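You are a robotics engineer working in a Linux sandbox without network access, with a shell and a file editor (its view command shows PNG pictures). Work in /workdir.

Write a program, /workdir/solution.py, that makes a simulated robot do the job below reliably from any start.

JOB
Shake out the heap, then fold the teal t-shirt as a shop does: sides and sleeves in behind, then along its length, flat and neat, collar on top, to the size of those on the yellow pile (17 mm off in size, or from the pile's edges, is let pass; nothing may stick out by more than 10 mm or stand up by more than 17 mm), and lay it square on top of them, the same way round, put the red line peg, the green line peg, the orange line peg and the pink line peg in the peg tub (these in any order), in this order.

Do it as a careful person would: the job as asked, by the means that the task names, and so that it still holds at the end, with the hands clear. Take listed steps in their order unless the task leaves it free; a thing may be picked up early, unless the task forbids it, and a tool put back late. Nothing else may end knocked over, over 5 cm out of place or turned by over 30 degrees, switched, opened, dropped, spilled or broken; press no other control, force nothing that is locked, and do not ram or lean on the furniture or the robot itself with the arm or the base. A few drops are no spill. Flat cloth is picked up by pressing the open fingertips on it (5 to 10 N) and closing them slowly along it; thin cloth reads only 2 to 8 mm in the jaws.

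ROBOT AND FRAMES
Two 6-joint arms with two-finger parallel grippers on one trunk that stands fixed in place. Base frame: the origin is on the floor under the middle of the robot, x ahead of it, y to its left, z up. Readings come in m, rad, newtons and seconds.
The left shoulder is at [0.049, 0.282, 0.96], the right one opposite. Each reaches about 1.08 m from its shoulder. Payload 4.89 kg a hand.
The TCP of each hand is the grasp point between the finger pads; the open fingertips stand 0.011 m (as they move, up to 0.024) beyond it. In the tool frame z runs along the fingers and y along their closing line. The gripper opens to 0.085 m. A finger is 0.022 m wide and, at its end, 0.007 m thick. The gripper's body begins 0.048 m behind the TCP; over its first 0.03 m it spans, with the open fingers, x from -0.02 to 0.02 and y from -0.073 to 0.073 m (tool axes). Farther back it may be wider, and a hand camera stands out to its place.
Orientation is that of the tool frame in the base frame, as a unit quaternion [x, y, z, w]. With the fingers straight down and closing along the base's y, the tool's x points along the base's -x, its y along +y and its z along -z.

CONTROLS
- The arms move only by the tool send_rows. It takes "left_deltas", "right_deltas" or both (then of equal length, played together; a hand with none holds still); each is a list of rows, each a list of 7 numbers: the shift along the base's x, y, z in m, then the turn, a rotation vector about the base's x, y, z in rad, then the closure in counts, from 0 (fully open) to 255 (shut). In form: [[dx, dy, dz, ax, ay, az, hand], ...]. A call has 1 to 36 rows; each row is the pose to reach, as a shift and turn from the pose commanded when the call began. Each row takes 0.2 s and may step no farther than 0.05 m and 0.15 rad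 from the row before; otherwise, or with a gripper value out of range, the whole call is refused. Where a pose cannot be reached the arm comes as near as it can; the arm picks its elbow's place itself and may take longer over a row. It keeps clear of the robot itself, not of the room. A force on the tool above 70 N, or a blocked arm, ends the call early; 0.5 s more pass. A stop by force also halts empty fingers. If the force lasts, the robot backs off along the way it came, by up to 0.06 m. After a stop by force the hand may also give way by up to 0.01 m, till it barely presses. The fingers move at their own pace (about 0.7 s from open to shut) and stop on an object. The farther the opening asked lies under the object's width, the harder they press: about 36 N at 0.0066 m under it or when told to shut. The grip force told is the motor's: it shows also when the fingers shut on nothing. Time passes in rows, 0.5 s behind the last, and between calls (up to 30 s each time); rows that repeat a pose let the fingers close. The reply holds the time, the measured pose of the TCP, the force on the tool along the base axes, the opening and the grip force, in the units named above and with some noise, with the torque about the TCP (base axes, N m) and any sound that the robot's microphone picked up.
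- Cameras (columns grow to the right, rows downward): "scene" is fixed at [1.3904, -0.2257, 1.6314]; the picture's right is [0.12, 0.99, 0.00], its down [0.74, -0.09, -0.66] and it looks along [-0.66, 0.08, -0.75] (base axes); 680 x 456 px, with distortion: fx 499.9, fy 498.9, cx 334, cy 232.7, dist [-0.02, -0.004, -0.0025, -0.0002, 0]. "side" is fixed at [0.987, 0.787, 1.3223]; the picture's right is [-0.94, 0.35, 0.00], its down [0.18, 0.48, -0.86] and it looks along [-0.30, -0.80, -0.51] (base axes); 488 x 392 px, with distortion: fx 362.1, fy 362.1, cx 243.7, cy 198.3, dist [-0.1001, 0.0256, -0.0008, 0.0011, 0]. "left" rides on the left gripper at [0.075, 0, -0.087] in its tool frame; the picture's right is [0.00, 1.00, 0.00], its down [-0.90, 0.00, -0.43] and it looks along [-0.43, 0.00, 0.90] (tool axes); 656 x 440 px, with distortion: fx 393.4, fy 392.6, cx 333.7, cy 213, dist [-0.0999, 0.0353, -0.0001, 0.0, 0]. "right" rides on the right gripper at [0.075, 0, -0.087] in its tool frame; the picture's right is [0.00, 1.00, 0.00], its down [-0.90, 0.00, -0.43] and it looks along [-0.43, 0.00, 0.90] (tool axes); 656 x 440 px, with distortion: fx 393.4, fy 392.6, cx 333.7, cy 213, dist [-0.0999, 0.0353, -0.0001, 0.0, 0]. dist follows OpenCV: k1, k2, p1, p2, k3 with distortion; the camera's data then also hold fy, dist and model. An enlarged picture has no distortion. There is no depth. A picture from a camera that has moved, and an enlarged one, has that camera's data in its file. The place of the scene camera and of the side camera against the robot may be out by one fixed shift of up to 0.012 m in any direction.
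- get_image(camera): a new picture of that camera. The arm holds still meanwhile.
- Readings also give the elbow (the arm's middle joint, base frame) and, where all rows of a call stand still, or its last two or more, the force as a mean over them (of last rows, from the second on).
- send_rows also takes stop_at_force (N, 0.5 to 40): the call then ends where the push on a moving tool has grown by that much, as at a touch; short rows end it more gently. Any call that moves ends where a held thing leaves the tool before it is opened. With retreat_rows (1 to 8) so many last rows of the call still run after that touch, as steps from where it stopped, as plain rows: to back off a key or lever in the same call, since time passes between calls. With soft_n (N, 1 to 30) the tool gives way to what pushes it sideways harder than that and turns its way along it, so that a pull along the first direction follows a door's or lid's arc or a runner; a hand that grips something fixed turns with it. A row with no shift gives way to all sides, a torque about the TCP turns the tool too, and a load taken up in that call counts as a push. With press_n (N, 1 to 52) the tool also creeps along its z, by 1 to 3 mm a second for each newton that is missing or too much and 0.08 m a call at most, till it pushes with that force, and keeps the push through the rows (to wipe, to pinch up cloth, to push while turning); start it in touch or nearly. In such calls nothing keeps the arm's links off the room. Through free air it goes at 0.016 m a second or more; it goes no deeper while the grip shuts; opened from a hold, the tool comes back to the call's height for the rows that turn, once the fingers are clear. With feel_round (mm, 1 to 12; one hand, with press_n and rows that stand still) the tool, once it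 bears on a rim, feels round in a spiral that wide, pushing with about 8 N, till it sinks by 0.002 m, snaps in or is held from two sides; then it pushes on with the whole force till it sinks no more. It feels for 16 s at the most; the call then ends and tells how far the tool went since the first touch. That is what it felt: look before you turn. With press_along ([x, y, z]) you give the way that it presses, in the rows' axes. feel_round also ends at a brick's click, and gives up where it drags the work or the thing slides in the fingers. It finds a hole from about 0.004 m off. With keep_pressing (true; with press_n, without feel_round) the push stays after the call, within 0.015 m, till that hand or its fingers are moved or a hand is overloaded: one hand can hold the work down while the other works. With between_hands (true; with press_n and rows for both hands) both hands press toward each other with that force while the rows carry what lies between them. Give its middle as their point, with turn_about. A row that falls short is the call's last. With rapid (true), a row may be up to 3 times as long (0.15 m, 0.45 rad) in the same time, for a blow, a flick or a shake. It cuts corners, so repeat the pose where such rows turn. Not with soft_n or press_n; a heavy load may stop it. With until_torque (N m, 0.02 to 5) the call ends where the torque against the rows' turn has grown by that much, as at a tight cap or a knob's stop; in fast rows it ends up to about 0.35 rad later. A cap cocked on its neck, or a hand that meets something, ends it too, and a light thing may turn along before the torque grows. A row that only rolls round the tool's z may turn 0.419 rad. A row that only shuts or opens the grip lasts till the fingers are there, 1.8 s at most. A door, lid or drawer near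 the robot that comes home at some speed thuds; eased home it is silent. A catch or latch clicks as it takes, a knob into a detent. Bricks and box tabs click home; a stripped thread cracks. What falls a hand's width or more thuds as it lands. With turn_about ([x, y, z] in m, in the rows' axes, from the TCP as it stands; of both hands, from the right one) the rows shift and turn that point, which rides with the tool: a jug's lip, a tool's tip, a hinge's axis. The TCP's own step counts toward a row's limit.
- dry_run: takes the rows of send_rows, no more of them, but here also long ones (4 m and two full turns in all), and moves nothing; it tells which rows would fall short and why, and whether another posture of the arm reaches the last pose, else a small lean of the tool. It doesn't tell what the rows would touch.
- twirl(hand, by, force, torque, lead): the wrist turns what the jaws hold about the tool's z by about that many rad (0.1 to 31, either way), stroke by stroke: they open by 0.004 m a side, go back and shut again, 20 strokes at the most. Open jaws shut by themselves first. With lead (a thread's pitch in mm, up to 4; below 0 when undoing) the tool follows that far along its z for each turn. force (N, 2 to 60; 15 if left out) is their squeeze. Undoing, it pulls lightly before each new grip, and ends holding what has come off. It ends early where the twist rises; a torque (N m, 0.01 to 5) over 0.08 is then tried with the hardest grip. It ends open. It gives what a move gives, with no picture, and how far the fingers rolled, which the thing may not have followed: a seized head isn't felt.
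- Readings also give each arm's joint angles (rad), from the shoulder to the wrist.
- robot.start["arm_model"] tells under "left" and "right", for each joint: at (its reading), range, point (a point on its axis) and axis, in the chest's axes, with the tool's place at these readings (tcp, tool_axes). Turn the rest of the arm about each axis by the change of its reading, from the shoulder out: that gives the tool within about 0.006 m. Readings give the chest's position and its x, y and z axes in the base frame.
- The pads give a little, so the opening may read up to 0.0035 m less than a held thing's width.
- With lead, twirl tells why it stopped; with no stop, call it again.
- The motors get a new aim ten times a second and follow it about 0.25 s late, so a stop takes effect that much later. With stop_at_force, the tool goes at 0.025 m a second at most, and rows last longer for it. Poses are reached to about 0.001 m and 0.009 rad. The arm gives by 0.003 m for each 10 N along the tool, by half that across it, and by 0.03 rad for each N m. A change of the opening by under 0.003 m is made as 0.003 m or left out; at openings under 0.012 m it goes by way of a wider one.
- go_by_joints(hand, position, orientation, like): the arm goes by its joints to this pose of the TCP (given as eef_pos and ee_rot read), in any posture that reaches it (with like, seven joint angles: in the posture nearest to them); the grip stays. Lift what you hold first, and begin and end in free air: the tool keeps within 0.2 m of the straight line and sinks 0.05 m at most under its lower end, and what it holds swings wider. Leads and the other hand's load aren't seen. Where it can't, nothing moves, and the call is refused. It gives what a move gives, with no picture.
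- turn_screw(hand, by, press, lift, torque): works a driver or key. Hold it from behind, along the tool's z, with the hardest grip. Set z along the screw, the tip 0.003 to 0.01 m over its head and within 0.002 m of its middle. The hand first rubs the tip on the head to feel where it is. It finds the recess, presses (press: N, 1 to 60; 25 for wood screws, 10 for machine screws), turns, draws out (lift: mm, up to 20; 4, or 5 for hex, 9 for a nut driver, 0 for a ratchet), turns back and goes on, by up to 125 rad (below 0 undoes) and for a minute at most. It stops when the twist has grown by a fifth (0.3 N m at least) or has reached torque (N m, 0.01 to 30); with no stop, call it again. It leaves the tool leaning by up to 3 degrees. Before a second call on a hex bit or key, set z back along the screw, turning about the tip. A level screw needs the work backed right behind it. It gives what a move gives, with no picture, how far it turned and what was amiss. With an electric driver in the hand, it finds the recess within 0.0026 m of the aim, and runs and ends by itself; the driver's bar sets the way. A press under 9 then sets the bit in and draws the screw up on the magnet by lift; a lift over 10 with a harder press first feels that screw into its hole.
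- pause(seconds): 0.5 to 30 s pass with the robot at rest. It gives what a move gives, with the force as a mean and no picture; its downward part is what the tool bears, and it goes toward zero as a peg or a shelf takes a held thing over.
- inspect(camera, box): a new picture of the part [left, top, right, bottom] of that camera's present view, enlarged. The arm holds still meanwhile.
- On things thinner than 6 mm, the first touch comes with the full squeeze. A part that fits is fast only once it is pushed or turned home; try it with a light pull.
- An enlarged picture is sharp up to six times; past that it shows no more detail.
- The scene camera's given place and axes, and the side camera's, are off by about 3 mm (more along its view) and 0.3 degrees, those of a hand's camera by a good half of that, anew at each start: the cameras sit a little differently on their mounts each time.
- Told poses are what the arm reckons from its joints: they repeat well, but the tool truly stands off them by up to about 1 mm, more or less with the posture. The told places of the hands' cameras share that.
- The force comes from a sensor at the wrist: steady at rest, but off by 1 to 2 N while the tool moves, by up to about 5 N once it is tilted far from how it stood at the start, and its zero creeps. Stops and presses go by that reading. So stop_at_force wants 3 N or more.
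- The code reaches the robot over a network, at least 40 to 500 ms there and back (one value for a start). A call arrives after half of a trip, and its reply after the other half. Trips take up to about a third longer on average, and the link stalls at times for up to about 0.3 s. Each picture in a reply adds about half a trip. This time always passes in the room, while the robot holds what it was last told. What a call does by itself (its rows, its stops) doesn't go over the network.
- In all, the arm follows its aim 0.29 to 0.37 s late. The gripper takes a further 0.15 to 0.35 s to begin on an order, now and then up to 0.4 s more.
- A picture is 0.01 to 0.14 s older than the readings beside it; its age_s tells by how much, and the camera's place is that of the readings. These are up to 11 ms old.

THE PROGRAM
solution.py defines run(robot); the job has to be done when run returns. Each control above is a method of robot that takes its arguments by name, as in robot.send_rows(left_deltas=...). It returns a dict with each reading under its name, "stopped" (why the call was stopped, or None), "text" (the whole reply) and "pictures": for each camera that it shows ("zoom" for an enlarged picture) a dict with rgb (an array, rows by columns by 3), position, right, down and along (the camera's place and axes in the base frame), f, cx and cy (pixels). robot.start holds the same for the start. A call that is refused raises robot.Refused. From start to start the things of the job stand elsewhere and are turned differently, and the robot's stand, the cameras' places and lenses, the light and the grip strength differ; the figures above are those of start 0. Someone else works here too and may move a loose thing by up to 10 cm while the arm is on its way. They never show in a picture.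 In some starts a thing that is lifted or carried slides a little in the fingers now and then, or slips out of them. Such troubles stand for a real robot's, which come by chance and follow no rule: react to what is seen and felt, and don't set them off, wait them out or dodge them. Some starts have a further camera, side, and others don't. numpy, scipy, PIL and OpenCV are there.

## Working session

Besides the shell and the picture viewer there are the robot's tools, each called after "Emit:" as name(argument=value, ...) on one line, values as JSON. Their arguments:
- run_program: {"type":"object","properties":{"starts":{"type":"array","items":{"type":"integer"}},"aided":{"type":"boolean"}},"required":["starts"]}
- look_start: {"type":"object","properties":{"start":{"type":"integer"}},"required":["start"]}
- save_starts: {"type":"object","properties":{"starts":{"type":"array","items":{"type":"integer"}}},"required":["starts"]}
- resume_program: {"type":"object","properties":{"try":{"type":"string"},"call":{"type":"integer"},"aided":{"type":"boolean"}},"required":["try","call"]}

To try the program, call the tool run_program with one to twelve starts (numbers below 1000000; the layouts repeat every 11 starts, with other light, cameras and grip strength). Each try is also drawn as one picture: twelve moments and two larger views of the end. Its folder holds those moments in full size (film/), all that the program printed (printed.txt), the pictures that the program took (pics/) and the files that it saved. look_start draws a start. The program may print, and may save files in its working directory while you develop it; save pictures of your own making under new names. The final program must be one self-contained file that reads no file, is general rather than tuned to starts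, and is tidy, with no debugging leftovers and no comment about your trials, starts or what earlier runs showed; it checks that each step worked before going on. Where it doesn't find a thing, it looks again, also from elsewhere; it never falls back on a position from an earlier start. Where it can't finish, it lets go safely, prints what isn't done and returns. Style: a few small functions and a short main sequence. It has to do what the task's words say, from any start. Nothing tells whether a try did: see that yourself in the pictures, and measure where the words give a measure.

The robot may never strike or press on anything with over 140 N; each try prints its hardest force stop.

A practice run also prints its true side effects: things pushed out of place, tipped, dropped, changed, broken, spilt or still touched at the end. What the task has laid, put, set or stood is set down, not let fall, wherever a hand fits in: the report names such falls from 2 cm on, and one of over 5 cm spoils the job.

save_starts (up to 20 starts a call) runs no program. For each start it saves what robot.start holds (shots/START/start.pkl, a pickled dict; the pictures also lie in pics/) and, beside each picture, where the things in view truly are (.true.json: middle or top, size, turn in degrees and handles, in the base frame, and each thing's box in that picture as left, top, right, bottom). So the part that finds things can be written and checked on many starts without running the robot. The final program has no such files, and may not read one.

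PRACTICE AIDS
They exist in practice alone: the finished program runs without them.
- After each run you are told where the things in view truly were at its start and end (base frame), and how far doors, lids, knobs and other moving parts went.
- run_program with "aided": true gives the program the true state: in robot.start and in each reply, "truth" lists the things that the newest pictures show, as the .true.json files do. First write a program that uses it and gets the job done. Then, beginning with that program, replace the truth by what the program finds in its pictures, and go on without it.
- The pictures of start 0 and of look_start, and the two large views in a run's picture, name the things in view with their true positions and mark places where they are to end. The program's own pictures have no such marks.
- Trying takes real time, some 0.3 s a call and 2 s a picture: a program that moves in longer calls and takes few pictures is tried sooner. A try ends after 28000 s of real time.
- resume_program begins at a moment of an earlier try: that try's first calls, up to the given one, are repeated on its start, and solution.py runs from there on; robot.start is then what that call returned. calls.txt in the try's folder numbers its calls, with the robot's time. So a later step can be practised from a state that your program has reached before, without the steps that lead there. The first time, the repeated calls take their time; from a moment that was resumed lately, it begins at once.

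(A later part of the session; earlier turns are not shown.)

```bash
cd /workdir && sed -n 380,740p solution.py
```

```text
        mask &= 1 - cv2.dilate(covered(shirt), np.ones((7, 7), np.uint8))
    for outline in outlines(mask, bridge=7):
        centre, _, (width, length) = box(outline)
        if centre[0] > 0.56 and width < 0.045 and 0.035 < length < 0.085 and area(outline) > 0.0004:
            return outline
    return None


def survey(bot, mid, apart=0.125):
    """Raise both hands, open, over the line y = mid and see the table with both their cameras."""
    up = {h: spot(q, max(q[2], 0.83), q[3], opening=q[6]) for h, q in bot.poses().items()}
    out = {h: spot([min(q[0], 0.8), mid + SIDE[h] * max(0.16, SIDE[h] * (q[1] - mid))], max(q[2], 0.9), q[3],
                   opening=OPEN) for h, q in up.items()}
    bot.move(*plan([up, out], bot.poses()), pair([0.63, mid], 1.196, 2 * apart, yaw=0, opening=OPEN))
    left, right = [colours(bot.picture(h), TABLE + 0.006) for h in SIDE]
    return np.where(GRID[..., 1] > mid, left, right)


def standing_back(hand, xy):
    """A way for the other hand, out of the room that this one needs to work at a point."""
    other, = set(SIDE) - {hand}
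    return {other: spot([0.55, SIDE[other] * max(0.4, SIDE[other] * xy[1] + 0.4)], 1.15, opening=OPEN)}


def look_down(bot, hand, xy, z):
    """A picture from as straight above a point as the hand can get."""
    poses = np.array([[xy[0] - 0.06 - 0.0048 * tilt, xy[1], z, 0, 0, tilt, bot.opening[hand]]
                      for tilt in range(-22, 45, 11)])
    bot.move({hand: poses[np.argmin(np.maximum(0, arm(hand, poses)[1]))], **standing_back(hand, xy)})
    return bot.picture(hand)


def locate(bot, hand, colour, near, z):
    """The outline of a large thing, seen from above. If it is not near that place, the scene camera is asked."""
    for _ in range(3):
        if near is not None:
            outline = find(colours(look_down(bot, hand, near, z + 0.26), z), colour)
            if outline is not None and np.linalg.norm(middle(outline) - near) < 0.04:
                return outline
        if near is None or outline is None:
            outline = find(colours(bot.picture("scene"), z), colour)
        near = None if outline is None else middle(outline)
    raise Trouble(f"nothing {colour} is to be seen")


# ---------------------------------------------------------------- the shirt's shape

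def traced(corners):
    return np.vstack([np.linspace(a, b, int(np.linalg.norm(b - a) / 0.003) + 1, endpoint=False)
                      for a, b in zip(corners[:-1], corners[1:])])


HALF_SHIRT = np.array([(0, 0.006), (0.05, 0), (0.15, 0.052), (0.24, 0.105), (0.19, 0.18), (0.15, 0.17),
                       (0.148, 0.415), (0, 0.415)])
SLEEVE_TIP, HEM_CORNER = HALF_SHIRT[3], HALF_SHIRT[6]
SHIRT = traced(np.vstack([HALF_SHIRT, (HALF_SHIRT * [-1, 1])[-2::-1]]))
ONE_SIDE = SHIRT[(SHIRT[:, 0] < 0.07) & (SHIRT[:, 1] < 0.38)]
UPPER = SHIRT[SHIRT[:, 1] < 0.19]
LAID = SHIRT[(SHIRT[:, 0] < 0) | (SHIRT[:, 1] < 0.26)]  # the far hem corner may be tucked under


class Frame:
    """Places on a shirt: across its middle line, and along that from the collar to the hem."""

    def __init__(self, outline, origin, along):
        self.outline, self.origin, self.along = outline, origin, along
        self.across = np.array([along[1], -along[0]])
        self.points = (outline - origin) @ np.array([self.across, along]).T

    def at(self, across, along):
        return self.origin + across * self.across + along * self.along

    def crossing(self, axis, value):
        """The two outermost places where the outline meets a line of the frame."""
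        others = self.points[abs(self.points[:, axis] - value) < 0.004, 1 - axis]
        if not len(others):
            raise Trouble("the shirt is out of shape")
        return np.array([others.min(), others.max()])

    def sides(self, along):
        return self.crossing(1, along)

    def ends(self, across):
        return self.crossing(0, across)

    def corner(self, guess, outward):
        """The point of the outline near a guess that lies farthest in a direction."""
        off = np.linalg.norm(self.points - guess, axis=1)
        return self.outline[np.argmax(self.points @ outward - (off > off.min() + 0.03))]


def fit(outline, model):
    """Lay a model outline on a seen one. Gives the mean misfit and the shirt's frame."""
    tree, fits = cKDTree(outline), []
    points = model @ [1, 1j]
    seen = outline @ [1, 1j]
    for turn, centre in itertools.product(np.exp(2j * np.pi * np.arange(12) / 12),
                                          (points.mean(), points.mean() / 2 + 0.1j, 0.2j)):
        shift = seen.mean() - turn * centre
        for scale in np.geomspace(0.05, 0.006, 30):
            moved = turn * points + shift
            off, nearest = tree.query(np.c_[moved.real, moved.imag])
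            weights = 1 / (1 + (off / scale) ** 2)
            a, b = np.average(points, weights=weights), np.average(seen[nearest], weights=weights)
            turn = np.exp(1j * np.angle(weights @ ((seen[nearest] - b) * np.conj(points - a))))
            shift = b - turn * a
        fits.append((np.minimum(off, 0.03).mean(), shift, turn))
    misfit, shift, turn = min(fits, key=lambda f: f[0])
    return misfit, Frame(outline, np.array([shift.real, shift.imag]), np.array([-turn.imag, turn.real]))


def shows_print(view, outline):
    return (covered(outline) & cells(view, "red")).sum() * CELL ** 2 > 0.0004


# ---------------------------------------------------------------- handling the shirt

def pinch(bot, ways, least=0.002):
    """Pinch the cloth at the first of these ways, again where it reads thinner than `least`.

    Gives the poses for the other ways.
    """
    at = ways[0]
    over = {h: shifted(s, [0, 0.06 * SIDE[h] * (len(at) > 1), 0.085]) for h, s in at.items()}
    poses = plan([over, {h: shifted(s, 0.04 * UP) for h, s in at.items()}, *ways], bot.poses(), True)
    bot.move(*poses[:2], {h: shifted(q, 0.01 * UP) for h, q in poses[2].items()}, poses[2])
    squeeze(bot, list(at), least)
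    return poses[3:]


def squeeze(bot, hands, least):
    opening = bot.opening[hands[0]]
    for again in range(3):
        if again:
            bot.slide_fingers(hands, min(OPEN, opening + 0.008 * again), 5)
        bot.slide_fingers(hands, 0, 9.5 if again else 7)
        hands = [h for h in hands if bot.width(h) < least]
        if not hands:
            return
    if not all(bot.holds(h) for h in hands):
        raise Trouble("the fingers caught no cloth")


def release(bot, away=(0, 0), opening=0.026, depth=0.03):
    """Open both hands a little and draw them off the cloth."""
    ease = np.r_[0.004 * np.array(away), 0.004]
    bot.move(*[{h: shifted(q, k * ease, k * opening) for h, q in bot.poses().items()} for k in (0.5, 1)])
    back = {}
    for h, q in bot.poses().items():
        along_fingers = shifted(q, ease + 0.008 * UP - depth * rotation(q).as_matrix()[:, 2])
        back[h] = along_fingers if arm(h, along_fingers)[1][0] < 0.004 else shifted(q, 0.04 * UP)
    bot.move(back)


def let_go(bot, mid):
    """After trouble: set down what the hands still hold, in the working room, and open them."""
    now = bot.poses()
    try:
        bot.carry({h: spot(q, max(q[2], 0.9), q[3], opening=q[6]) for h, q in now.items()})
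        if any(bot.holds(h) for h in SIDE):
            bot.carry(*[{h: spot([x, mid + 0.13 * SIDE[h]], z, q[3], opening=q[6]) for h, q in now.items()}
                        for x, z in ((0.8, 1.1), (0.72, TABLE + 0.05))])
            release(bot)
    except Trouble as trouble:
        print("Letting go:", trouble)


def see_shirt(bot, mid):
    """The shirt's outline, and whether its print shows."""
    view = survey(bot, mid)
    outline = find(view, "teal")
    if outline is None or np.linalg.norm(middle(outline) - [0.8, mid]) > 0.2:
        return locate(bot, "right", "teal", None if outline is None else middle(outline), TABLE + 0.004), False
    return outline, shows_print(view, outline)


def within_tip(outline, tip):
    """A point to pinch just inside a tip of the cloth, and the bearing from the tip inward."""
    inward = unit(middle(outline[np.linalg.norm(outline - tip, axis=1) < 0.05]) - tip)
    return tip + 0.021 * inward, bearing(inward)


def right_reach(xy):
    return np.linalg.norm(xy - arm_base("right")[:2], axis=-1)


def loose_tip(outline, aim=None):
    """The tip of the cloth that sticks out toward a place, or else the farthest in the right hand's reach."""
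    out = np.linalg.norm(outline - middle(outline), axis=1)
    if aim is not None:
        return outline[np.argmax(out - np.linalg.norm(outline - aim, axis=1))]
    peaks = out >= np.max([np.roll(out, k) for k in range(-15, 16)], axis=0)
    return outline[np.argmax(out + peaks - 100 * np.maximum(0, right_reach(outline) - 0.96))]


def find_sleeve(outline):
    """A point on a sleeve and the bearing inward from it, or None."""
    for model, side, limit in ((UPPER, 1, 0.008), (ONE_SIDE * [-1, 1], 1, 0.006), (ONE_SIDE, -1, 0.006)):
        misfit, shirt = fit(outline, model)
        xy = shirt.at(side * 0.185, 0.1)
        if misfit < limit and cv2.pointPolygonTest(np.float32(outline), xy.tolist(), True) > 0.01:
            return xy, bearing(-side * shirt.across)
    return None


def pinch_one(bot, hand, xy, inward):
    """Pinch the cloth at one point, where it may lie on other folds or on the pile, and lift it a little."""
    bot.carry(standing_back(hand, xy))
    wishes = [spot(xy, TABLE + 0.002, inward + turn, opening=0.044) for turn in (90, 60, 120, 30, 150, 0)]
    wish = min(wishes, key=lambda s: arm(hand, plan([{hand: s}], bot.poses(), True)[0][hand])[1][0] > 0)
    poses = plan([{hand: shifted(wish, z * UP)} for z in (0.14, 0.06, 0)], bot.poses(), True)
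    bot.move(*poses[:2])
    bot.feel_down(hand, TABLE + 0.001)
    squeeze(bot, [hand], 0.002)
    bot.nudge([hand], np.r_[0.01 * unit(arm_base(hand)[:2] - xy), 0.05])


def bring_over(bot, mid, outline, xy, inward):
    """Draw a point of the cloth, with the left hand, to a bare place in the right hand's reach."""
    bare = np.minimum(0.035, CELL * cv2.distanceTransform(1 - filled(outline), cv2.DIST_L2, 3))
    allowed = (right_reach(GRID) < 0.99) & (abs(GRID[..., 1] - mid) < 0.18) & (GRID[..., 0] > 0.6)
    place = GRID[allowed][np.argmax((10 * bare - np.linalg.norm(GRID - xy, axis=2))[allowed])]
    pinch_one(bot, "left", xy, inward)
    yaw = bot.pose("left")[3]
    bot.carry(*[{"left": spot(place, TABLE + z, yaw)} for z in (0.07, 0.012)])
    bot.nudge(["left"], 0.004 * UP, 0.026)
    bot.nudge(["left"], np.r_[0.03 * unit(arm_base("left")[:2] - place), 0.1])
    return place, yaw + 90


def shake_out(bot, mid, xy, inward):
    """Shake the shirt by one point, take its lowest corner as well, and lay it out drawn taut between the two.

    Gives the place of that corner.
    """
    pinch_one(bot, "right", xy, inward)
    home = unit(arm_base("right")[:2] - xy) * max(0.05, right_reach(xy) - 0.9)
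    bot.carry(*[{"right": spot(p, z)} for p, z in (
        (xy + home, 0.99), ((0.76, (xy[1] + home[1] + mid + 0.1) / 2), 1.2), ((0.76, mid + 0.1), 1.2))],
        either_way=True)
    bot.shake(["right"], 0.05 * UP)
    bot.carry(*[{"right": spot([0.76, mid + y], z)}
                for y, z in ((0.1, 1.2), (0.04, 1.15), (-0.115, 1.025), (-0.27, 0.857))])
    bot.carry({"left": spot([0.68, mid + 0.15], 1.08, opening=OPEN)})
    rope = find(colours(bot.picture("left"), TABLE + 0.006), "teal")
    if rope is None:
        raise Trouble("the shirt is not under the right hand")
    end = rope[rope[:, 1] > rope[:, 1].max() - 0.025]
    lowest = end[np.argmax(end @ toward(58))]  # where the end lies blunt, the corner is on its far side
    xy = lowest + 0.62 * (within_tip(rope, lowest)[0] - lowest)
    pinch(bot, [{"left": spot(xy, TABLE + 0.002, bearing(xy - bot.pose("right")[:2]) - 90, opening=0.044)}])
    span = np.linalg.norm(bot.pose("left")[:3] - bot.pose("right")[:3])
    bot.carry(pair([0.73, mid], 0.98, 0.85 * span, yaw=0), pair([0.68, mid], 1.1, span - 0.015, yaw=0))
    span -= 0.015
    while span < 0.52 and bot.reading["right_contact_force"][1] - bot.reading["left_contact_force"][1] < 2.6:
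        span += 0.015
        bot.carry(pair([0.68, mid], 1.1, span, yaw=0))
    bot.carry(*[pair([0.87, mid - 0.005] - back * toward(18), z, span, 18, yaw=0)
                for back, z in ((0.32, 1.06), (0.3, 0.93), (0.19, 0.83), (0.02, 0.78), (0, 0.75))])
    corner = bot.pose("left")[:2]
    release(bot)
    return corner


def lay_by_side(bot, mid, upper, lower, turn_over):
    """Hang the shirt by two points of its near side and draw it flat onto the table, collar to the right."""
    centre, span, facing = (upper + lower) / 2, np.linalg.norm(lower - upper), bearing(lower - upper) - 90
    ways = [pair(centre, TABLE + 0.002, span, facing, opening=0.04),
            pair(centre + 0.02 * toward(facing), TABLE + 0.1, span, facing)]
    span += 0.006
    ways.append(pair(centre + 0.05 * toward(facing), 1.0, span, 0.6 * facing))
    if turn_over:
        path = [(0.68, 1.22, 0), (0.56, 1.24, 0), (0.56, 1.18, 0), (0.62, 1.1, 0), (0.85, 0.87, 0),
                (0.96, 0.785, 0), (0.99, 0.755, 0)]
    else:
        path = [(0.85, 1.22, 0), (1.02, 1.22, 30), (1.03, 1.17, 30), (0.98, 1.1, 30), (0.75, 0.87, 30),
                (0.625, 0.785, 40), (0.595, 0.752, 40)]
    poses = pinch(bot, ways + [pair([x, mid - 0.02], z, span, lean=lean) for x, z, lean in path])
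    bot.move(*poses[:3])
    bot.shake(SIDE, 0.03 * UP)
    bot.move(*poses[3:])
    release(bot, (1 if turn_over else -1, 0))


def sleeve_and_hem(shirt):
    """Where to pinch the near side of a shirt that lies open there."""
    sleeve = shirt.corner(SLEEVE_TIP * [-1, 1], [-1, -0.3])
    hem = shirt.corner(HEM_CORNER * [-1, 1], [-0.7, 0.7])
    down_side = unit(hem - sleeve)
    inward = toward(bearing(down_side) - 90)
    return sleeve + 0.018 * inward + 0.008 * down_side, hem + 0.011 * inward - 0.04 * down_side


def as_strip(outline):
    """The frame of a shirt that lies lengthwise, collar to the right, or None."""
    centre, axis, (_, length) = box(outline)
    along = toward(axis % 180)
    strip = Frame(outline, centre - along * length / 2, along)
    return strip if 0.39 < length < 0.48 and 70 < axis % 180 < 135 else None


def spread(bot, mid):
    """Get the shirt to lie open, face up, collar to the right. Gives its frame.

    What laying it by its side does not mend is shaken out again: by a sleeve if one can be told,
    else in turn by the corner that hung lowest and by a free tip on the near side.
    """
    lays, aim, by_corner = [], None, False
    while bot.reading["t"] < SHIRT_TIME:
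        outline, face_up = see_shirt(bot, mid)
        (whole, shirt), (one, side), strip = fit(outline, LAID), fit(outline, ONE_SIDE), as_strip(outline)
        if whole < 0.007 and face_up and area(outline) > 0.118 and 85 < bearing(shirt.along) < 125:
            return shirt
        if one < 0.006 and 15 < bearing(side.along) < 130 and "same face" not in lays and len(lays) < 3:
            lay_by_side(bot, mid, *sleeve_and_hem(side), turn_over=not face_up)
            lays.append("same face" if face_up else "turned over")
        elif strip and face_up and aim is None and not lays:
            lay_by_side(bot, mid, *[strip.at(strip.sides(u)[0] + 0.013, u) for u in (0.065, 0.385)], turn_over=True)
            lays.append("turned over")
        else:
            sleeve = find_sleeve(outline)
            by_corner = not (sleeve or by_corner or aim is None)
            hold = sleeve or within_tip(outline, loose_tip(outline, aim))
            if right_reach(hold[0]) > 1.03:
                hold = bring_over(bot, mid, outline, *hold)
            corner = shake_out(bot, mid, *hold)
            lays, aim = [], [0.55, mid - 0.08] if by_corner else corner
    raise Trouble("the shirt does not lie open")


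def fold_line(shirt, at_shoulder, at_hem):
    """Where the line of a side fold meets the shoulder and the hem: (middle, length, facing)."""
    shoulder = shirt.at(at_shoulder, shirt.ends(at_shoulder)[0] + 0.02)
    hem = shirt.at(at_hem, shirt.ends(at_hem)[1] - 0.018)
    return (shoulder + hem) / 2, np.linalg.norm(hem - shoulder), bearing(hem - shoulder) - 90


def fold_near_side(bot, mid, shirt):
    """Lift the shirt by the near fold line, so that side and sleeve hang behind, and lay it down on them."""
    centre, span, facing = fold_line(shirt, -STRIP / 2, -STRIP / 2)
    ways = [pair(centre, TABLE + 0.002, span, facing, opening=0.046)]
    span += 0.012
    ways += [pair(centre + on * toward(facing), TABLE + z, span, facing) for on, z in ((0.04, 0.1), (0.2, 0.3))]
    ways += [pair([0.635, mid - 0.02] + on * toward(15), TABLE + z, span, 15, lean=lean) for on, z, lean in (
        (0.33, 0.36, 25), (0.345, 0.33, 25), (0.33, 0.26, 25), (0.27, 0.2, 25), (0.13, 0.105, 30),
        (0.035, 0.04, 40), (0, 0.006, 40))]
    poses = pinch(bot, ways, 0.0033)
    bot.move(*poses[:3])
    bot.shake(SIDE, 0.025 * UP)
    bot.move(*poses[3:])
    release(bot, -toward(15), 0.024)


def fold_far_side(bot, mid):
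    """Lift the far fold line till side and sleeve hang free, and lay it down on them."""
    outline, face_up = see_shirt(bot, mid)
    misfit, shirt = fit(outline, np.c_[np.maximum(SHIRT[:, 0], -STRIP / 2), SHIRT[:, 1]])
    if misfit > 0.009 or not face_up or not 70 < bearing(shirt.along) < 130:
        raise Trouble("the first side is not folded in")
    centre, span, facing = fold_line(shirt, shirt.sides(0.08)[0] + STRIP, shirt.sides(0.36)[0] + STRIP)
    ways = [pair(centre, TABLE + 0.002, span, facing, opening=0.046)]
```

```bash
cd /workdir && sed -n 740,1080p solution.py
```

```text
    ways = [pair(centre, TABLE + 0.002, span, facing, opening=0.046)]
    ways += [pair(centre - back * toward(facing), TABLE + z, span + 0.012, facing, lean=-lean) for back, z, lean in (
        (0.02, 0.04, 0), (0.085, 0.11, 0), (0.165, 0.172, 0), (0.225, 0.16, 0), (0.215, 0.135, 10),
        (0.16, 0.115, 20), (0.09, 0.085, 30), (0.035, 0.04, 40), (0, 0.006, 40))]
    bot.move(*pinch(bot, ways, 0.0033), step=0.04)
    release(bot, toward(facing), 0.024)


def see_strip(bot, mid):
    """The frame of the shirt once both sides are folded in."""
    outline, face_up = see_shirt(bot, mid)
    strip = as_strip(outline)
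    if not (strip and face_up and 0.13 < box(outline)[2][0] < 0.24):
        raise Trouble("the sides are not folded in neatly")
    return strip


PILE_STEP = np.array([-0.005, 0.033, 4])  # x, y and turn


class Pile:
    """Where the yellow pile was last seen: its middle, and the bearing of its collar."""

    def __init__(self, bot):
        outline = find(survey(bot, 0, 0.33), "yellow")
        self.centre, self.pushed = None if outline is None else middle(outline), 0
        self.look(bot)

    def look(self, bot):
        """The collar is in the half with the more seams."""
        outline = locate(bot, "right", "yellow", self.centre, PILE_TOP - 0.006)
        self.centre, axis, _ = box(outline)
        seams = cv2.GaussianBlur(grain(bot.picture("right"), PILE_TOP), (0, 0), 0.8) ** 2
        far, near = [seams[np.linalg.norm(GRID - self.centre - s * 0.055 * toward(axis), axis=2) < 0.04].mean()
                     for s in (1, -1)]
        self.collar = axis if near < 2 * far else axis + 180

    def at(self, to_collar, to_left):
        return self.centre + to_collar * toward(self.collar) + to_left * toward(self.collar + 90)

    def push(self, bot, steps):
        """Slide the pile by so many PILE_STEPs, with the open right fingers against its side."""
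        ways = []
        for done, off, z in ((0, 0.07, 0.13), (0, 0.035, 0.007), (0, 0.005, 0.007), (1, 0.005, 0.007),
                             (1, 0.035, 0.007), (1, 0.07, 0.13)):
            *centre, collar = np.r_[self.centre, self.collar] + done * steps * PILE_STEP
            on = np.sign(steps) * toward(collar + 90)
            ways.append({"right": spot(centre - (FOLDED[0] / 2 + off) * on, TABLE + z, collar + 90, 33 * on, 0.08)})
        poses = plan(ways, bot.poses(), True)
        bot.move(*poses[:2])
        bot.move(*poses[2:5], step=0.012)
        bot.move(poses[5])
        self.centre, self.collar, self.pushed = np.array(centre), collar, self.pushed + steps

    def bring_in_reach(self, bot):
        """Slide the pile over, if need be, till the left hand reaches its collar."""
        for steps in range(6):
            *centre, collar = np.r_[self.centre, self.collar] + steps * PILE_STEP
            wish = pair(centre + 0.115 * toward(collar), PILE_TOP + 0.215, 0.075, collar)["left"]
            if arm("left", choices("left", wish)[0][0])[1][0] < 0.004:
                break
        if steps:
            self.push(bot, steps)
            self.look(bot)


def fold_onto_pile(bot, strip, pile):
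    """Lift the strip by its middle, so that the hem half hangs behind, and lay it on the pile, collar first.

    The hands lean further toward each other while it hangs, which keeps the side folds from opening.
    """
    near, far = strip.sides(FOLDED[1])
    centre, span = strip.at((near + far) / 2, 0.228), far - near - 0.096
    facing, to_collar = bearing(-strip.along), -strip.along
    ways = [pair(centre, TABLE + 0.004, span, facing, inward=22, opening=0.062)]
    span += 0.008
    ways += [pair(centre + on * to_collar - [back, 0], TABLE + z, span, facing, inward=inward)
             for on, back, z, inward in ((0.02, 0, 0.05, 22), (0.08, 0.01, 0.135, 33), (0.12, 0.035, 0.255, 33))]
    lifted, high = centre + 0.12 * to_collar - [0.035, 0], PILE_TOP + 0.25
    turned, start = np.array([0.7, max(lifted[1], -0.1)]), pile.at(0.115, 0)
    ways += [pair(lifted + (turned - lifted) * k, high, span, facing + (pile.collar - facing) * k, inward=inward)
             for k, inward in ((0.25, 33), (0.5, 44), (0.75, 44), (1, 55))]
    ways += [pair(turned + (start - turned) * k, high, span, pile.collar, inward=55) for k in (0.5, 1)]
    lay = [pair(pile.at(on, -0.002), PILE_TOP + z, span, pile.collar, lean=lean, inward=inward)
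           for on, z, lean, inward in ((0.113, 0.212, 22, 55), (0.098, 0.192, 22, 55), (0.004, 0.123, 33, 55),
                                       (-0.066, 0.05, 44, 33), (-0.089, 0.015, 44, 33))]
    poses = pinch(bot, ways + lay, 0.005)
    bot.move(*poses[:-len(lay)])
    bot.move(*poses[-len(lay):], step=0.03)
    release(bot, -toward(pile.collar), 0.028, 0.035)
    bot.nudge(SIDE, (-0.02, 0, 0.05))


def take_off_pile(bot, mid, pile, packet):
    """Lift the folded shirt by the tips of its collar and draw it out in the working room."""
    start, span, facing, end = min(packet.ends(at)[1] for at in (-0.055, 0.055)) - 0.011, 0.105, -72, [0.79, mid - 0.17]
    ways = [pair(pile.at(start, 0), PILE_TOP + 0.008, span, pile.collar, 115, inward=22, opening=0.028)]
    ways += [pair(pile.at(on, 0), PILE_TOP + z, span + 0.004, pile.collar, 115, inward=22)
             for on, z in ((0.06, 0.1), (-0.05, 0.3), (-0.05, 0.45))]
    ways += [pair(end - back * toward(facing), TABLE + z, span + 0.004, turn, 115, inward=22) for back, z, turn in (
        (0.2, 0.49, facing / 2), (0.4, 0.46, facing), (0.4, 0.38, facing), (0.36, 0.31, facing),
        (0.15, 0.12, facing), (0.035, 0.035, facing), (0, 0.008, facing))]
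    bot.move(*pinch(bot, ways))
    release(bot, toward(facing))


class Packet:
    """The folded shirt as seen on the pile. Its points are taken to the right and toward the collar."""

    def __init__(self, bot, pile):
        bot.carry({h: spot(q, max(q[2], 0.95), q[3], opening=OPEN) for h, q in bot.poses().items()})
        pictures = [look_down(bot, "right", pile.centre + [0.03, 0.06 * s], PILE_TOP + 0.29) for s in (1, -1)]
        view = np.where(GRID[..., 1] > pile.centre[1], *[colours(p, PILE_TOP + 0.012) for p in pictures])
        outline = find(view, "teal")
        if outline is None or not shows_print(view, outline) or area(outline) > 0.06:
            raise Trouble("the shirt does not lie folded on the pile")
        self.frame = Frame(outline, pile.centre, toward(pile.collar))
        self.out = np.array([self.frame.points.max(0), -self.frame.points.min(0)]) - FOLDED / 2
        self.bare = (cells(view, "yellow") > covered(outline)).sum() * CELL ** 2
        inner = cv2.erode(covered(outline), np.ones((15, 15), np.uint8)) > 0
        self.cells, self.heights = GRID[inner], heights(pictures, PILE_TOP + np.arange(0, 0.07, 0.002))[inner]
        self.top = np.percentile(self.heights, 98) - PILE_TOP

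    def miss(self):
        """By how much it misses the limits of size, place and height; 0 or less if it keeps them."""
        return max(abs(self.out.sum(0)).max() - 0.017, -self.out.min() - 0.017, self.out.max() - 0.01,
                   self.top - 0.037, (self.bare - 0.008) / FOLDED[1])

    def bumps(self, count):
        """Its highest places, some way apart."""
        near = cdist(self.cells[::7], self.cells) < 0.014
        places, levels = self.cells[::7], np.array([np.percentile(self.heights[k], 30) for k in near])
        for _ in range(count):
            xy = places[np.argmax(levels)]
            levels[np.linalg.norm(places - xy, axis=1) < 0.036] = 0
            yield xy

    def strokes(self, slack):
        """For each edge that lies too far out or in: the place to press, the way out, and how far to draw."""
        found, frame = [], self.frame
        edges = frame.across, frame.along, -frame.across, -frame.along
        for outward, out, half in zip(edges, self.out.ravel(), np.tile(FOLDED / 2, 2)):
            sideways = toward(bearing(outward) + 90)
            depth, side = ((frame.outline - frame.origin) @ np.array([outward, sideways]).T).T
            side = np.clip(np.median(side[depth > depth.max() - 0.005]), -0.06, 0.06)
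            if not -0.007 - slack < out < 0.004 + slack:
                found.append((frame.origin + side * sideways + (half + min(out, 0.012) - 0.02) * outward,
                              outward, -2 * np.clip(out, -0.008, 0.011)))
        return found

    def fold_corners(self):
        return [self.cells[np.argmax(self.cells @ (s * self.frame.across - self.frame.along))] for s in (1, -1)]


def pat(bot, pile, xy):
    """Press one place of the folded shirt down."""
    bot.carry(*[{"right": spot(xy, PILE_TOP + z, pile.collar, opening=0.022)} for z in (0.075, 0.028)],
              either_way=True)
    bot.feel_down("right", PILE_TOP + 0.003, 12)
    bot.nudge(["right"], 0.06 * UP)


def stroke(bot, xy, outward, by):
    """Press on one edge of the folded shirt, with the open fingers held along it, and draw it in or out."""
    bot.carry(*[{"right": spot(xy, PILE_TOP + z, bearing(outward), opening=0.05)} for z in (0.075, 0.03)],
              either_way=True)
    bot.feel_down("right", PILE_TOP + 0.002, 5)
    q = bot.pose("right")
    bot.send([{"right": shifted(q, np.r_[k * by * outward, 0])} for k in (0.25, 0.5, 0.75, 1, 1)])
    bot.nudge(["right"], 0.06 * UP)


def neaten(bot, pile):
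    """Pat the shirt on the pile down and draw its edges to the pile's. Gives how it then lies."""
    packet = Packet(bot, pile)
    pats, strokes = [*packet.bumps(4), *packet.fold_corners()], []
    for slack in (0.002, 0.002, 0.003, 0.004, 0.005, 0.005, 0.005):
        if not pats + strokes or packet.miss() > 0.03:
            break
        for xy in pats:
            pat(bot, pile, xy)
        for way in strokes:
            stroke(bot, *way)
        packet = Packet(bot, pile)
        pats, strokes = list(packet.bumps(3 * (packet.top > 0.0295 + slack))), packet.strokes(slack)
    return packet


def fold_shirt(bot, mid, pile):
    """Fold the shirt onto the pile, anew if a step fails. Tells whether it lies there as it should."""
    packet = None
    for _ in range(8):
        try:
            if packet:
                packet, frame = None, packet.frame
                take_off_pile(bot, mid, pile, frame)
            shirt = spread(bot, mid)
            fold_near_side(bot, mid, shirt)
            fold_far_side(bot, mid)
            survey(bot, mid)
            pile.look(bot)
            pile.bring_in_reach(bot)
            fold_onto_pile(bot, see_strip(bot, mid), pile)
            packet = neaten(bot, pile)
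            if packet.miss() <= 0.001:
                return True
            print(f"Folding: the shirt misses the limits by {1000 * packet.miss():.0f} mm")
        except Trouble as trouble:
            print("Folding:", trouble)
            let_go(bot, mid)
        if bot.reading["t"] > SHIRT_TIME - (400 if packet else 0):
            break
    return False


# ---------------------------------------------------------------- the pegs

def take_peg(bot, colour, outline):
    """Grip a peg across its middle with the left hand and lift it."""
    hand = "left"
    for _ in range(4):
        centre, axis, _ = box(outline)
        bot.carry({hand: spot(centre, TABLE + 0.12, axis, opening=0.06)}, either_way=True)
        outline = find_peg(colours(bot.picture(hand), TABLE + 0.014), colour)
        if outline is None:
            raise Trouble(f"the {colour} peg is not where it was seen")
        if np.linalg.norm(box(outline)[0] - centre) < 0.015:
            break
    centre, axis, _ = box(outline)
    bot.carry(*[{hand: spot(centre, TABLE + z, axis, opening=0.04)} for z in (0.07, 0.036)])
    if bot.feel_down(hand, TABLE - 0.003) > TABLE + 0.016:
        raise Trouble(f"the fingers do not get down beside the {colour} peg")
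    bot.nudge([hand], 0.004 * UP)
    bot.nudge([hand], opening=0)
    bot.nudge([hand], 0.09 * UP)
    if not 0.006 < bot.width(hand) < 0.032:
        raise Trouble(f"the {colour} peg is not in the fingers")


def set_peg_down(bot, xy, axis, highest):
    """Lower the peg till it touches, and let go only if that is no higher than `highest`."""
    hand = "left"
    bot.carry(*[{hand: spot(xy, TABLE + z, axis)} for z in (0.11, 0.064)], either_way=True)
    if bot.feel_down(hand, TABLE - 0.003) > highest:
        raise Trouble("the peg met something on its way down")
    bot.nudge([hand], 0.001 * UP, max(bot.width(hand), 0.015) + 0.011)
    bot.nudge([hand], 0.09 * UP)


def free_place(view, mid):
    """A place on the left of the working room that is clear of the pegs and the tub."""
    taken = sum(cells(view, colour) for colour in (*PEGS, "blue", "teal"))
    room = cv2.distanceTransform(1 - cv2.medianBlur(taken, 3), cv2.DIST_L2, 3)
    x, y = GRID.transpose(2, 0, 1)
    allowed = (0.6 < x) & (x < 0.8) & (mid + 0.33 < y) & (y < mid + 0.45)
    return GRID[allowed][np.argmax(room[allowed])]


def put_peg_back(bot, place):
    """After trouble: lift the left hand and lay aside a peg that it still holds."""
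    bot.nudge(["left"], UP * max(0, TABLE + 0.11 - bot.pose("left")[2]))
    if bot.holds("left"):
        set_peg_down(bot, place, 0, np.inf)


def make_room(bot, pile):
    """Choose the middle line of the room between pile and tub, and lay aside the pegs that are in it."""
    least = max(pile.at(end * FOLDED[1] / 2, FOLDED[0] / 2)[1] for end in (1, -1)) + 0.235
    for _ in range(6):
        view = survey(bot, 0, 0.33)
        tub = find(view, "blue")
        most = least if tub is None else tub[:, 1].min() - 0.255
        mid = np.clip(0, least, most) if least < most else (least + most) / 2
        pegs = {colour: find_peg(view, colour) for colour in PEGS}
        pegs = [(c, o) for c, o in pegs.items() if o is not None and (o @ [-0.2, 1]).min() < mid + 0.1]
        if not pegs:
            break
        place = free_place(view, mid)
        try:
            take_peg(bot, *pegs[0])
            set_peg_down(bot, place, 0, TABLE + 0.02)
        except Trouble as trouble:
            print("Laying a peg aside:", trouble)
            put_peg_back(bot, place)
    return mid


def see_pegs(bot, wanted):
    """A view of the table and the outlines of the pegs. If a wanted one is not seen, it is sought from elsewhere."""
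    views, pegs = [], {}
    for mid, apart in ((0, 0.33), (0.22, 0.2), (None, None)):
        views.append(colours(bot.picture("scene"), TABLE + 0.012) if mid is None else survey(bot, mid, apart))
        found = {colour: find_peg(views[-1], colour) for colour in PEGS}
        pegs = {**{c: o for c, o in found.items() if o is not None}, **pegs}
        if set(wanted) <= set(pegs):
            break
    return views[0], pegs


def pegs_to_tub(bot, mid, inside):
    """Lay the pegs in the tub, two side by side and two across those. Keeps the list of those inside."""
    tub = None
    for _ in range(12):
        view, pegs = see_pegs(bot, set(PEGS) - set(inside))
        seen = find(view, "blue")
        tub = tub if seen is None else middle(seen)
        outside = {c: o for c, o in pegs.items() if tub is None or np.linalg.norm(box(o)[0] - tub) > 0.06}
        inside[:] = [c for c in PEGS if (c in inside or c in pegs) and c not in outside]
        if not outside:
            break
        colour = min(outside, key=lambda c: box(outside[c])[0][0])
        try:
            take_peg(bot, colour, outside[colour])
            tub, axis, _ = box(locate(bot, "left", "blue", tub, TABLE + 0.034))
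            offset, turn = [(0.022, 0), (-0.022, 0), (0.017, 90), (-0.017, 90)][len(inside)]
            if not bot.holds("left"):
                raise Trouble(f"the {colour} peg slipped out")
            set_peg_down(bot, tub + offset * toward(axis + turn + 180 * (axis < 0)), axis + turn + 90, TABLE + 0.046)
            inside.append(colour)
        except Trouble as trouble:
            print("Putting a peg in the tub:", trouble)
            put_peg_back(bot, free_place(view, mid))


def run(robot):
    bot, mid, folded, inside = Bot(robot), 0.0, False, []
    try:
        pile = Pile(bot)
        pile.bring_in_reach(bot)
        mid = make_room(bot, pile)
        folded = fold_shirt(bot, mid, pile)
        if pile.pushed:
            pile.push(bot, -pile.pushed)
        pegs_to_tub(bot, mid, inside)
    except Trouble as trouble:
        print("Stopped:", trouble)
        let_go(bot, mid)
    undone = [f"the {colour} peg is not in the tub" for colour in PEGS if colour not in inside]
    undone += [] if folded else ["the shirt does not lie folded on the pile as it should"]
    print("Not done: " + "; ".join(undone) if undone else "Done.")
```

```bash
cd /workdir && cat dev/ends.py; ls; ls dev; ls tries 2>/dev/null | tail -5
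```

```text
"""end pictures, stereo heights and edges of runs: python3 ends.py 013"""
import sys,glob,ast,json,re,os; sys.path.insert(0,'/workdir/dev')
from geo import *; from mont import *; from stereo import heights
import prog as P
PILES={0:(.718,-.517,-5),1:(.746,-.199,3),2:(.72,-.287,-12),3:(.726,-.279,-13),4:(.70,-.21,4),5:(.699,-.179,-6),6:(.706,-.416,8),7:(.72,-.38,6),8:(.702,-.345,4),9:(.717,-.303,25),10:(.691,-.411,1)}
def turned(p,G,a):
    c,s=np.cos(np.radians(a)),np.sin(np.radians(a)); R=np.array([[c,s,0],[-s,c,0],[0,0,1]]); q=dict(p); q['position']=R@(p['position']-[*G,0])
    for k in('right','down','along'): q[k]=R@p[k]
    return q
BOX=(-0.15,0.15,-0.135,0.135); res=0.0012
def tealmask(im):
    l=np.log(cv2.GaussianBlur(im.astype(np.float32),(0,0),1)+8); m=((l[...,2]-l[...,1])<-0.12).astype(np.uint8)*(im.sum(2)>60); m=cv2.morphologyEx(m.astype(np.uint8),cv2.MORPH_OPEN,np.ones((3,3),np.uint8))
    c=max(cv2.findContours(m,0,1)[0],key=cv2.contourArea); return cv2.drawContours(m*0,[c],0,1,-1)
def one(a,b,G,az):
    a,b=turned(load(a),G,az),turned(load(b),G,az); H,q=heights(a,b,BOX,np.arange(0.775,0.85,0.0015),res,6)
    im=ortho(a,0.795,*BOX,res); m=tealmask(im)&tealmask(ortho(b,0.795,*BOX,res))
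    V=cv2.applyColorMap(np.clip((H-0.782)/0.05*255,0,255).astype(np.uint8),cv2.COLORMAP_TURBO); V[m==0]=0
    k=cv2.erode(m,np.ones((13,13),np.uint8))>0; r,c=np.nonzero(m); x=BOX[1]-r*res; y=BOX[3]-c*res
    px=lambda u,v:(int((BOX[3]-v)/res),int((BOX[1]-u)/res)); cv2.rectangle(im,px(0.1145,0.0945),px(-0.1145,-0.0945),(255,255,255),1)
    wid=[round(np.ptp(y[abs(x-(x.min()+u))<0.003])*1e3) if (abs(x-(x.min()+u))<0.003).any() else 0 for u in(0.02,0.08,0.14,0.19)]
    return im,V,'%.0fx%.0f far%+.0f near%+.0f left%+.0f right%+.0f w%s h%s'%(np.ptp(y)*1e3,np.ptp(x)*1e3,x.max()*1e3-114.5,-x.min()*1e3-114.5,y.max()*1e3-94.5,-y.min()*1e3-94.5,wid,np.percentile((H[k]-0.782)*1e3,[50,90,98]).round())
if __name__=='__main__':
  A=[];L=[]
  for D in sorted(sum([glob.glob(f'/workdir/runs/{a}*') for a in sys.argv[1:]],[])):
    n=int(D.split('start')[-1]); T=open(D+'/log.txt').read().splitlines()
    ps=sorted(glob.glob(D+'/pics/*right.png'))[-sum(l.startswith('pic right') for l in T):]
    for m,e in enumerate([i for i,l in enumerate(T) if l.startswith('VIEWS')]):
        last=lambda tag:[l for l in T[:e] if l.startswith(tag)][-1]
        *G,az=PILES[n%11] if n%11 else map(float,T[e].split()[1:4]); G=np.array(G); k=sum(l.startswith('pic right') for l in T[:e])
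        im,V,txt=one(ps[k],ps[k+1],G,az); S=[t for t in ast.literal_eval([l for l in T[e:] if l.startswith("pic right")][0].split(' ',2)[2]) if 'teal' in t['name']]
        own=[l for l in T[e:] if l.startswith('END')][0][4:].replace('right far left near','').replace('.','').replace('  ',' ')
        if 'v' in os.environ: print('     own',own)
        print(f'{n}.{m}',txt.replace(',','').replace('.',''),'top',S and round((S[0]['top_z']-0.782)*1e3),'strip',last('STRIP')[7:30].replace(',',''),'Y',re.sub(r'0\.00?|[][,]','',last('PINCH 0 0.005')[14:]))
        if "VIEWS" not in "".join(T[e+1:]) or "all" in os.environ: A.append(np.vstack([im,V[20:-20:2,:]])); L.append(f"{n}.{m}")
  mont(A,6 if len(A)<13 else 8,'/workdir/v/a.png',1,L)
dev
log.txt
pics
runs
shots
solution.py
start0
v
__pycache__
aid.py
b2.py
b3.py
build.py
ed.py
ends.py
fake.py
flow.py
geo.py
hang.py
hts.py
kin.py
knobs.py
knobs_018.py
knobs_019.py
knobs_024.py
lib.py
mont.py
ops.py
ops2.py
ops3.py
ops4.py
own.py
pp.sh
prog.py
prog_017.py
prog_019.py
prog_022.py
prog_024.py
q.py
queue.json
see.py
sim.py
stack.py
stereo.py
strips.py
sum.sh
surv.py
tops.py
```

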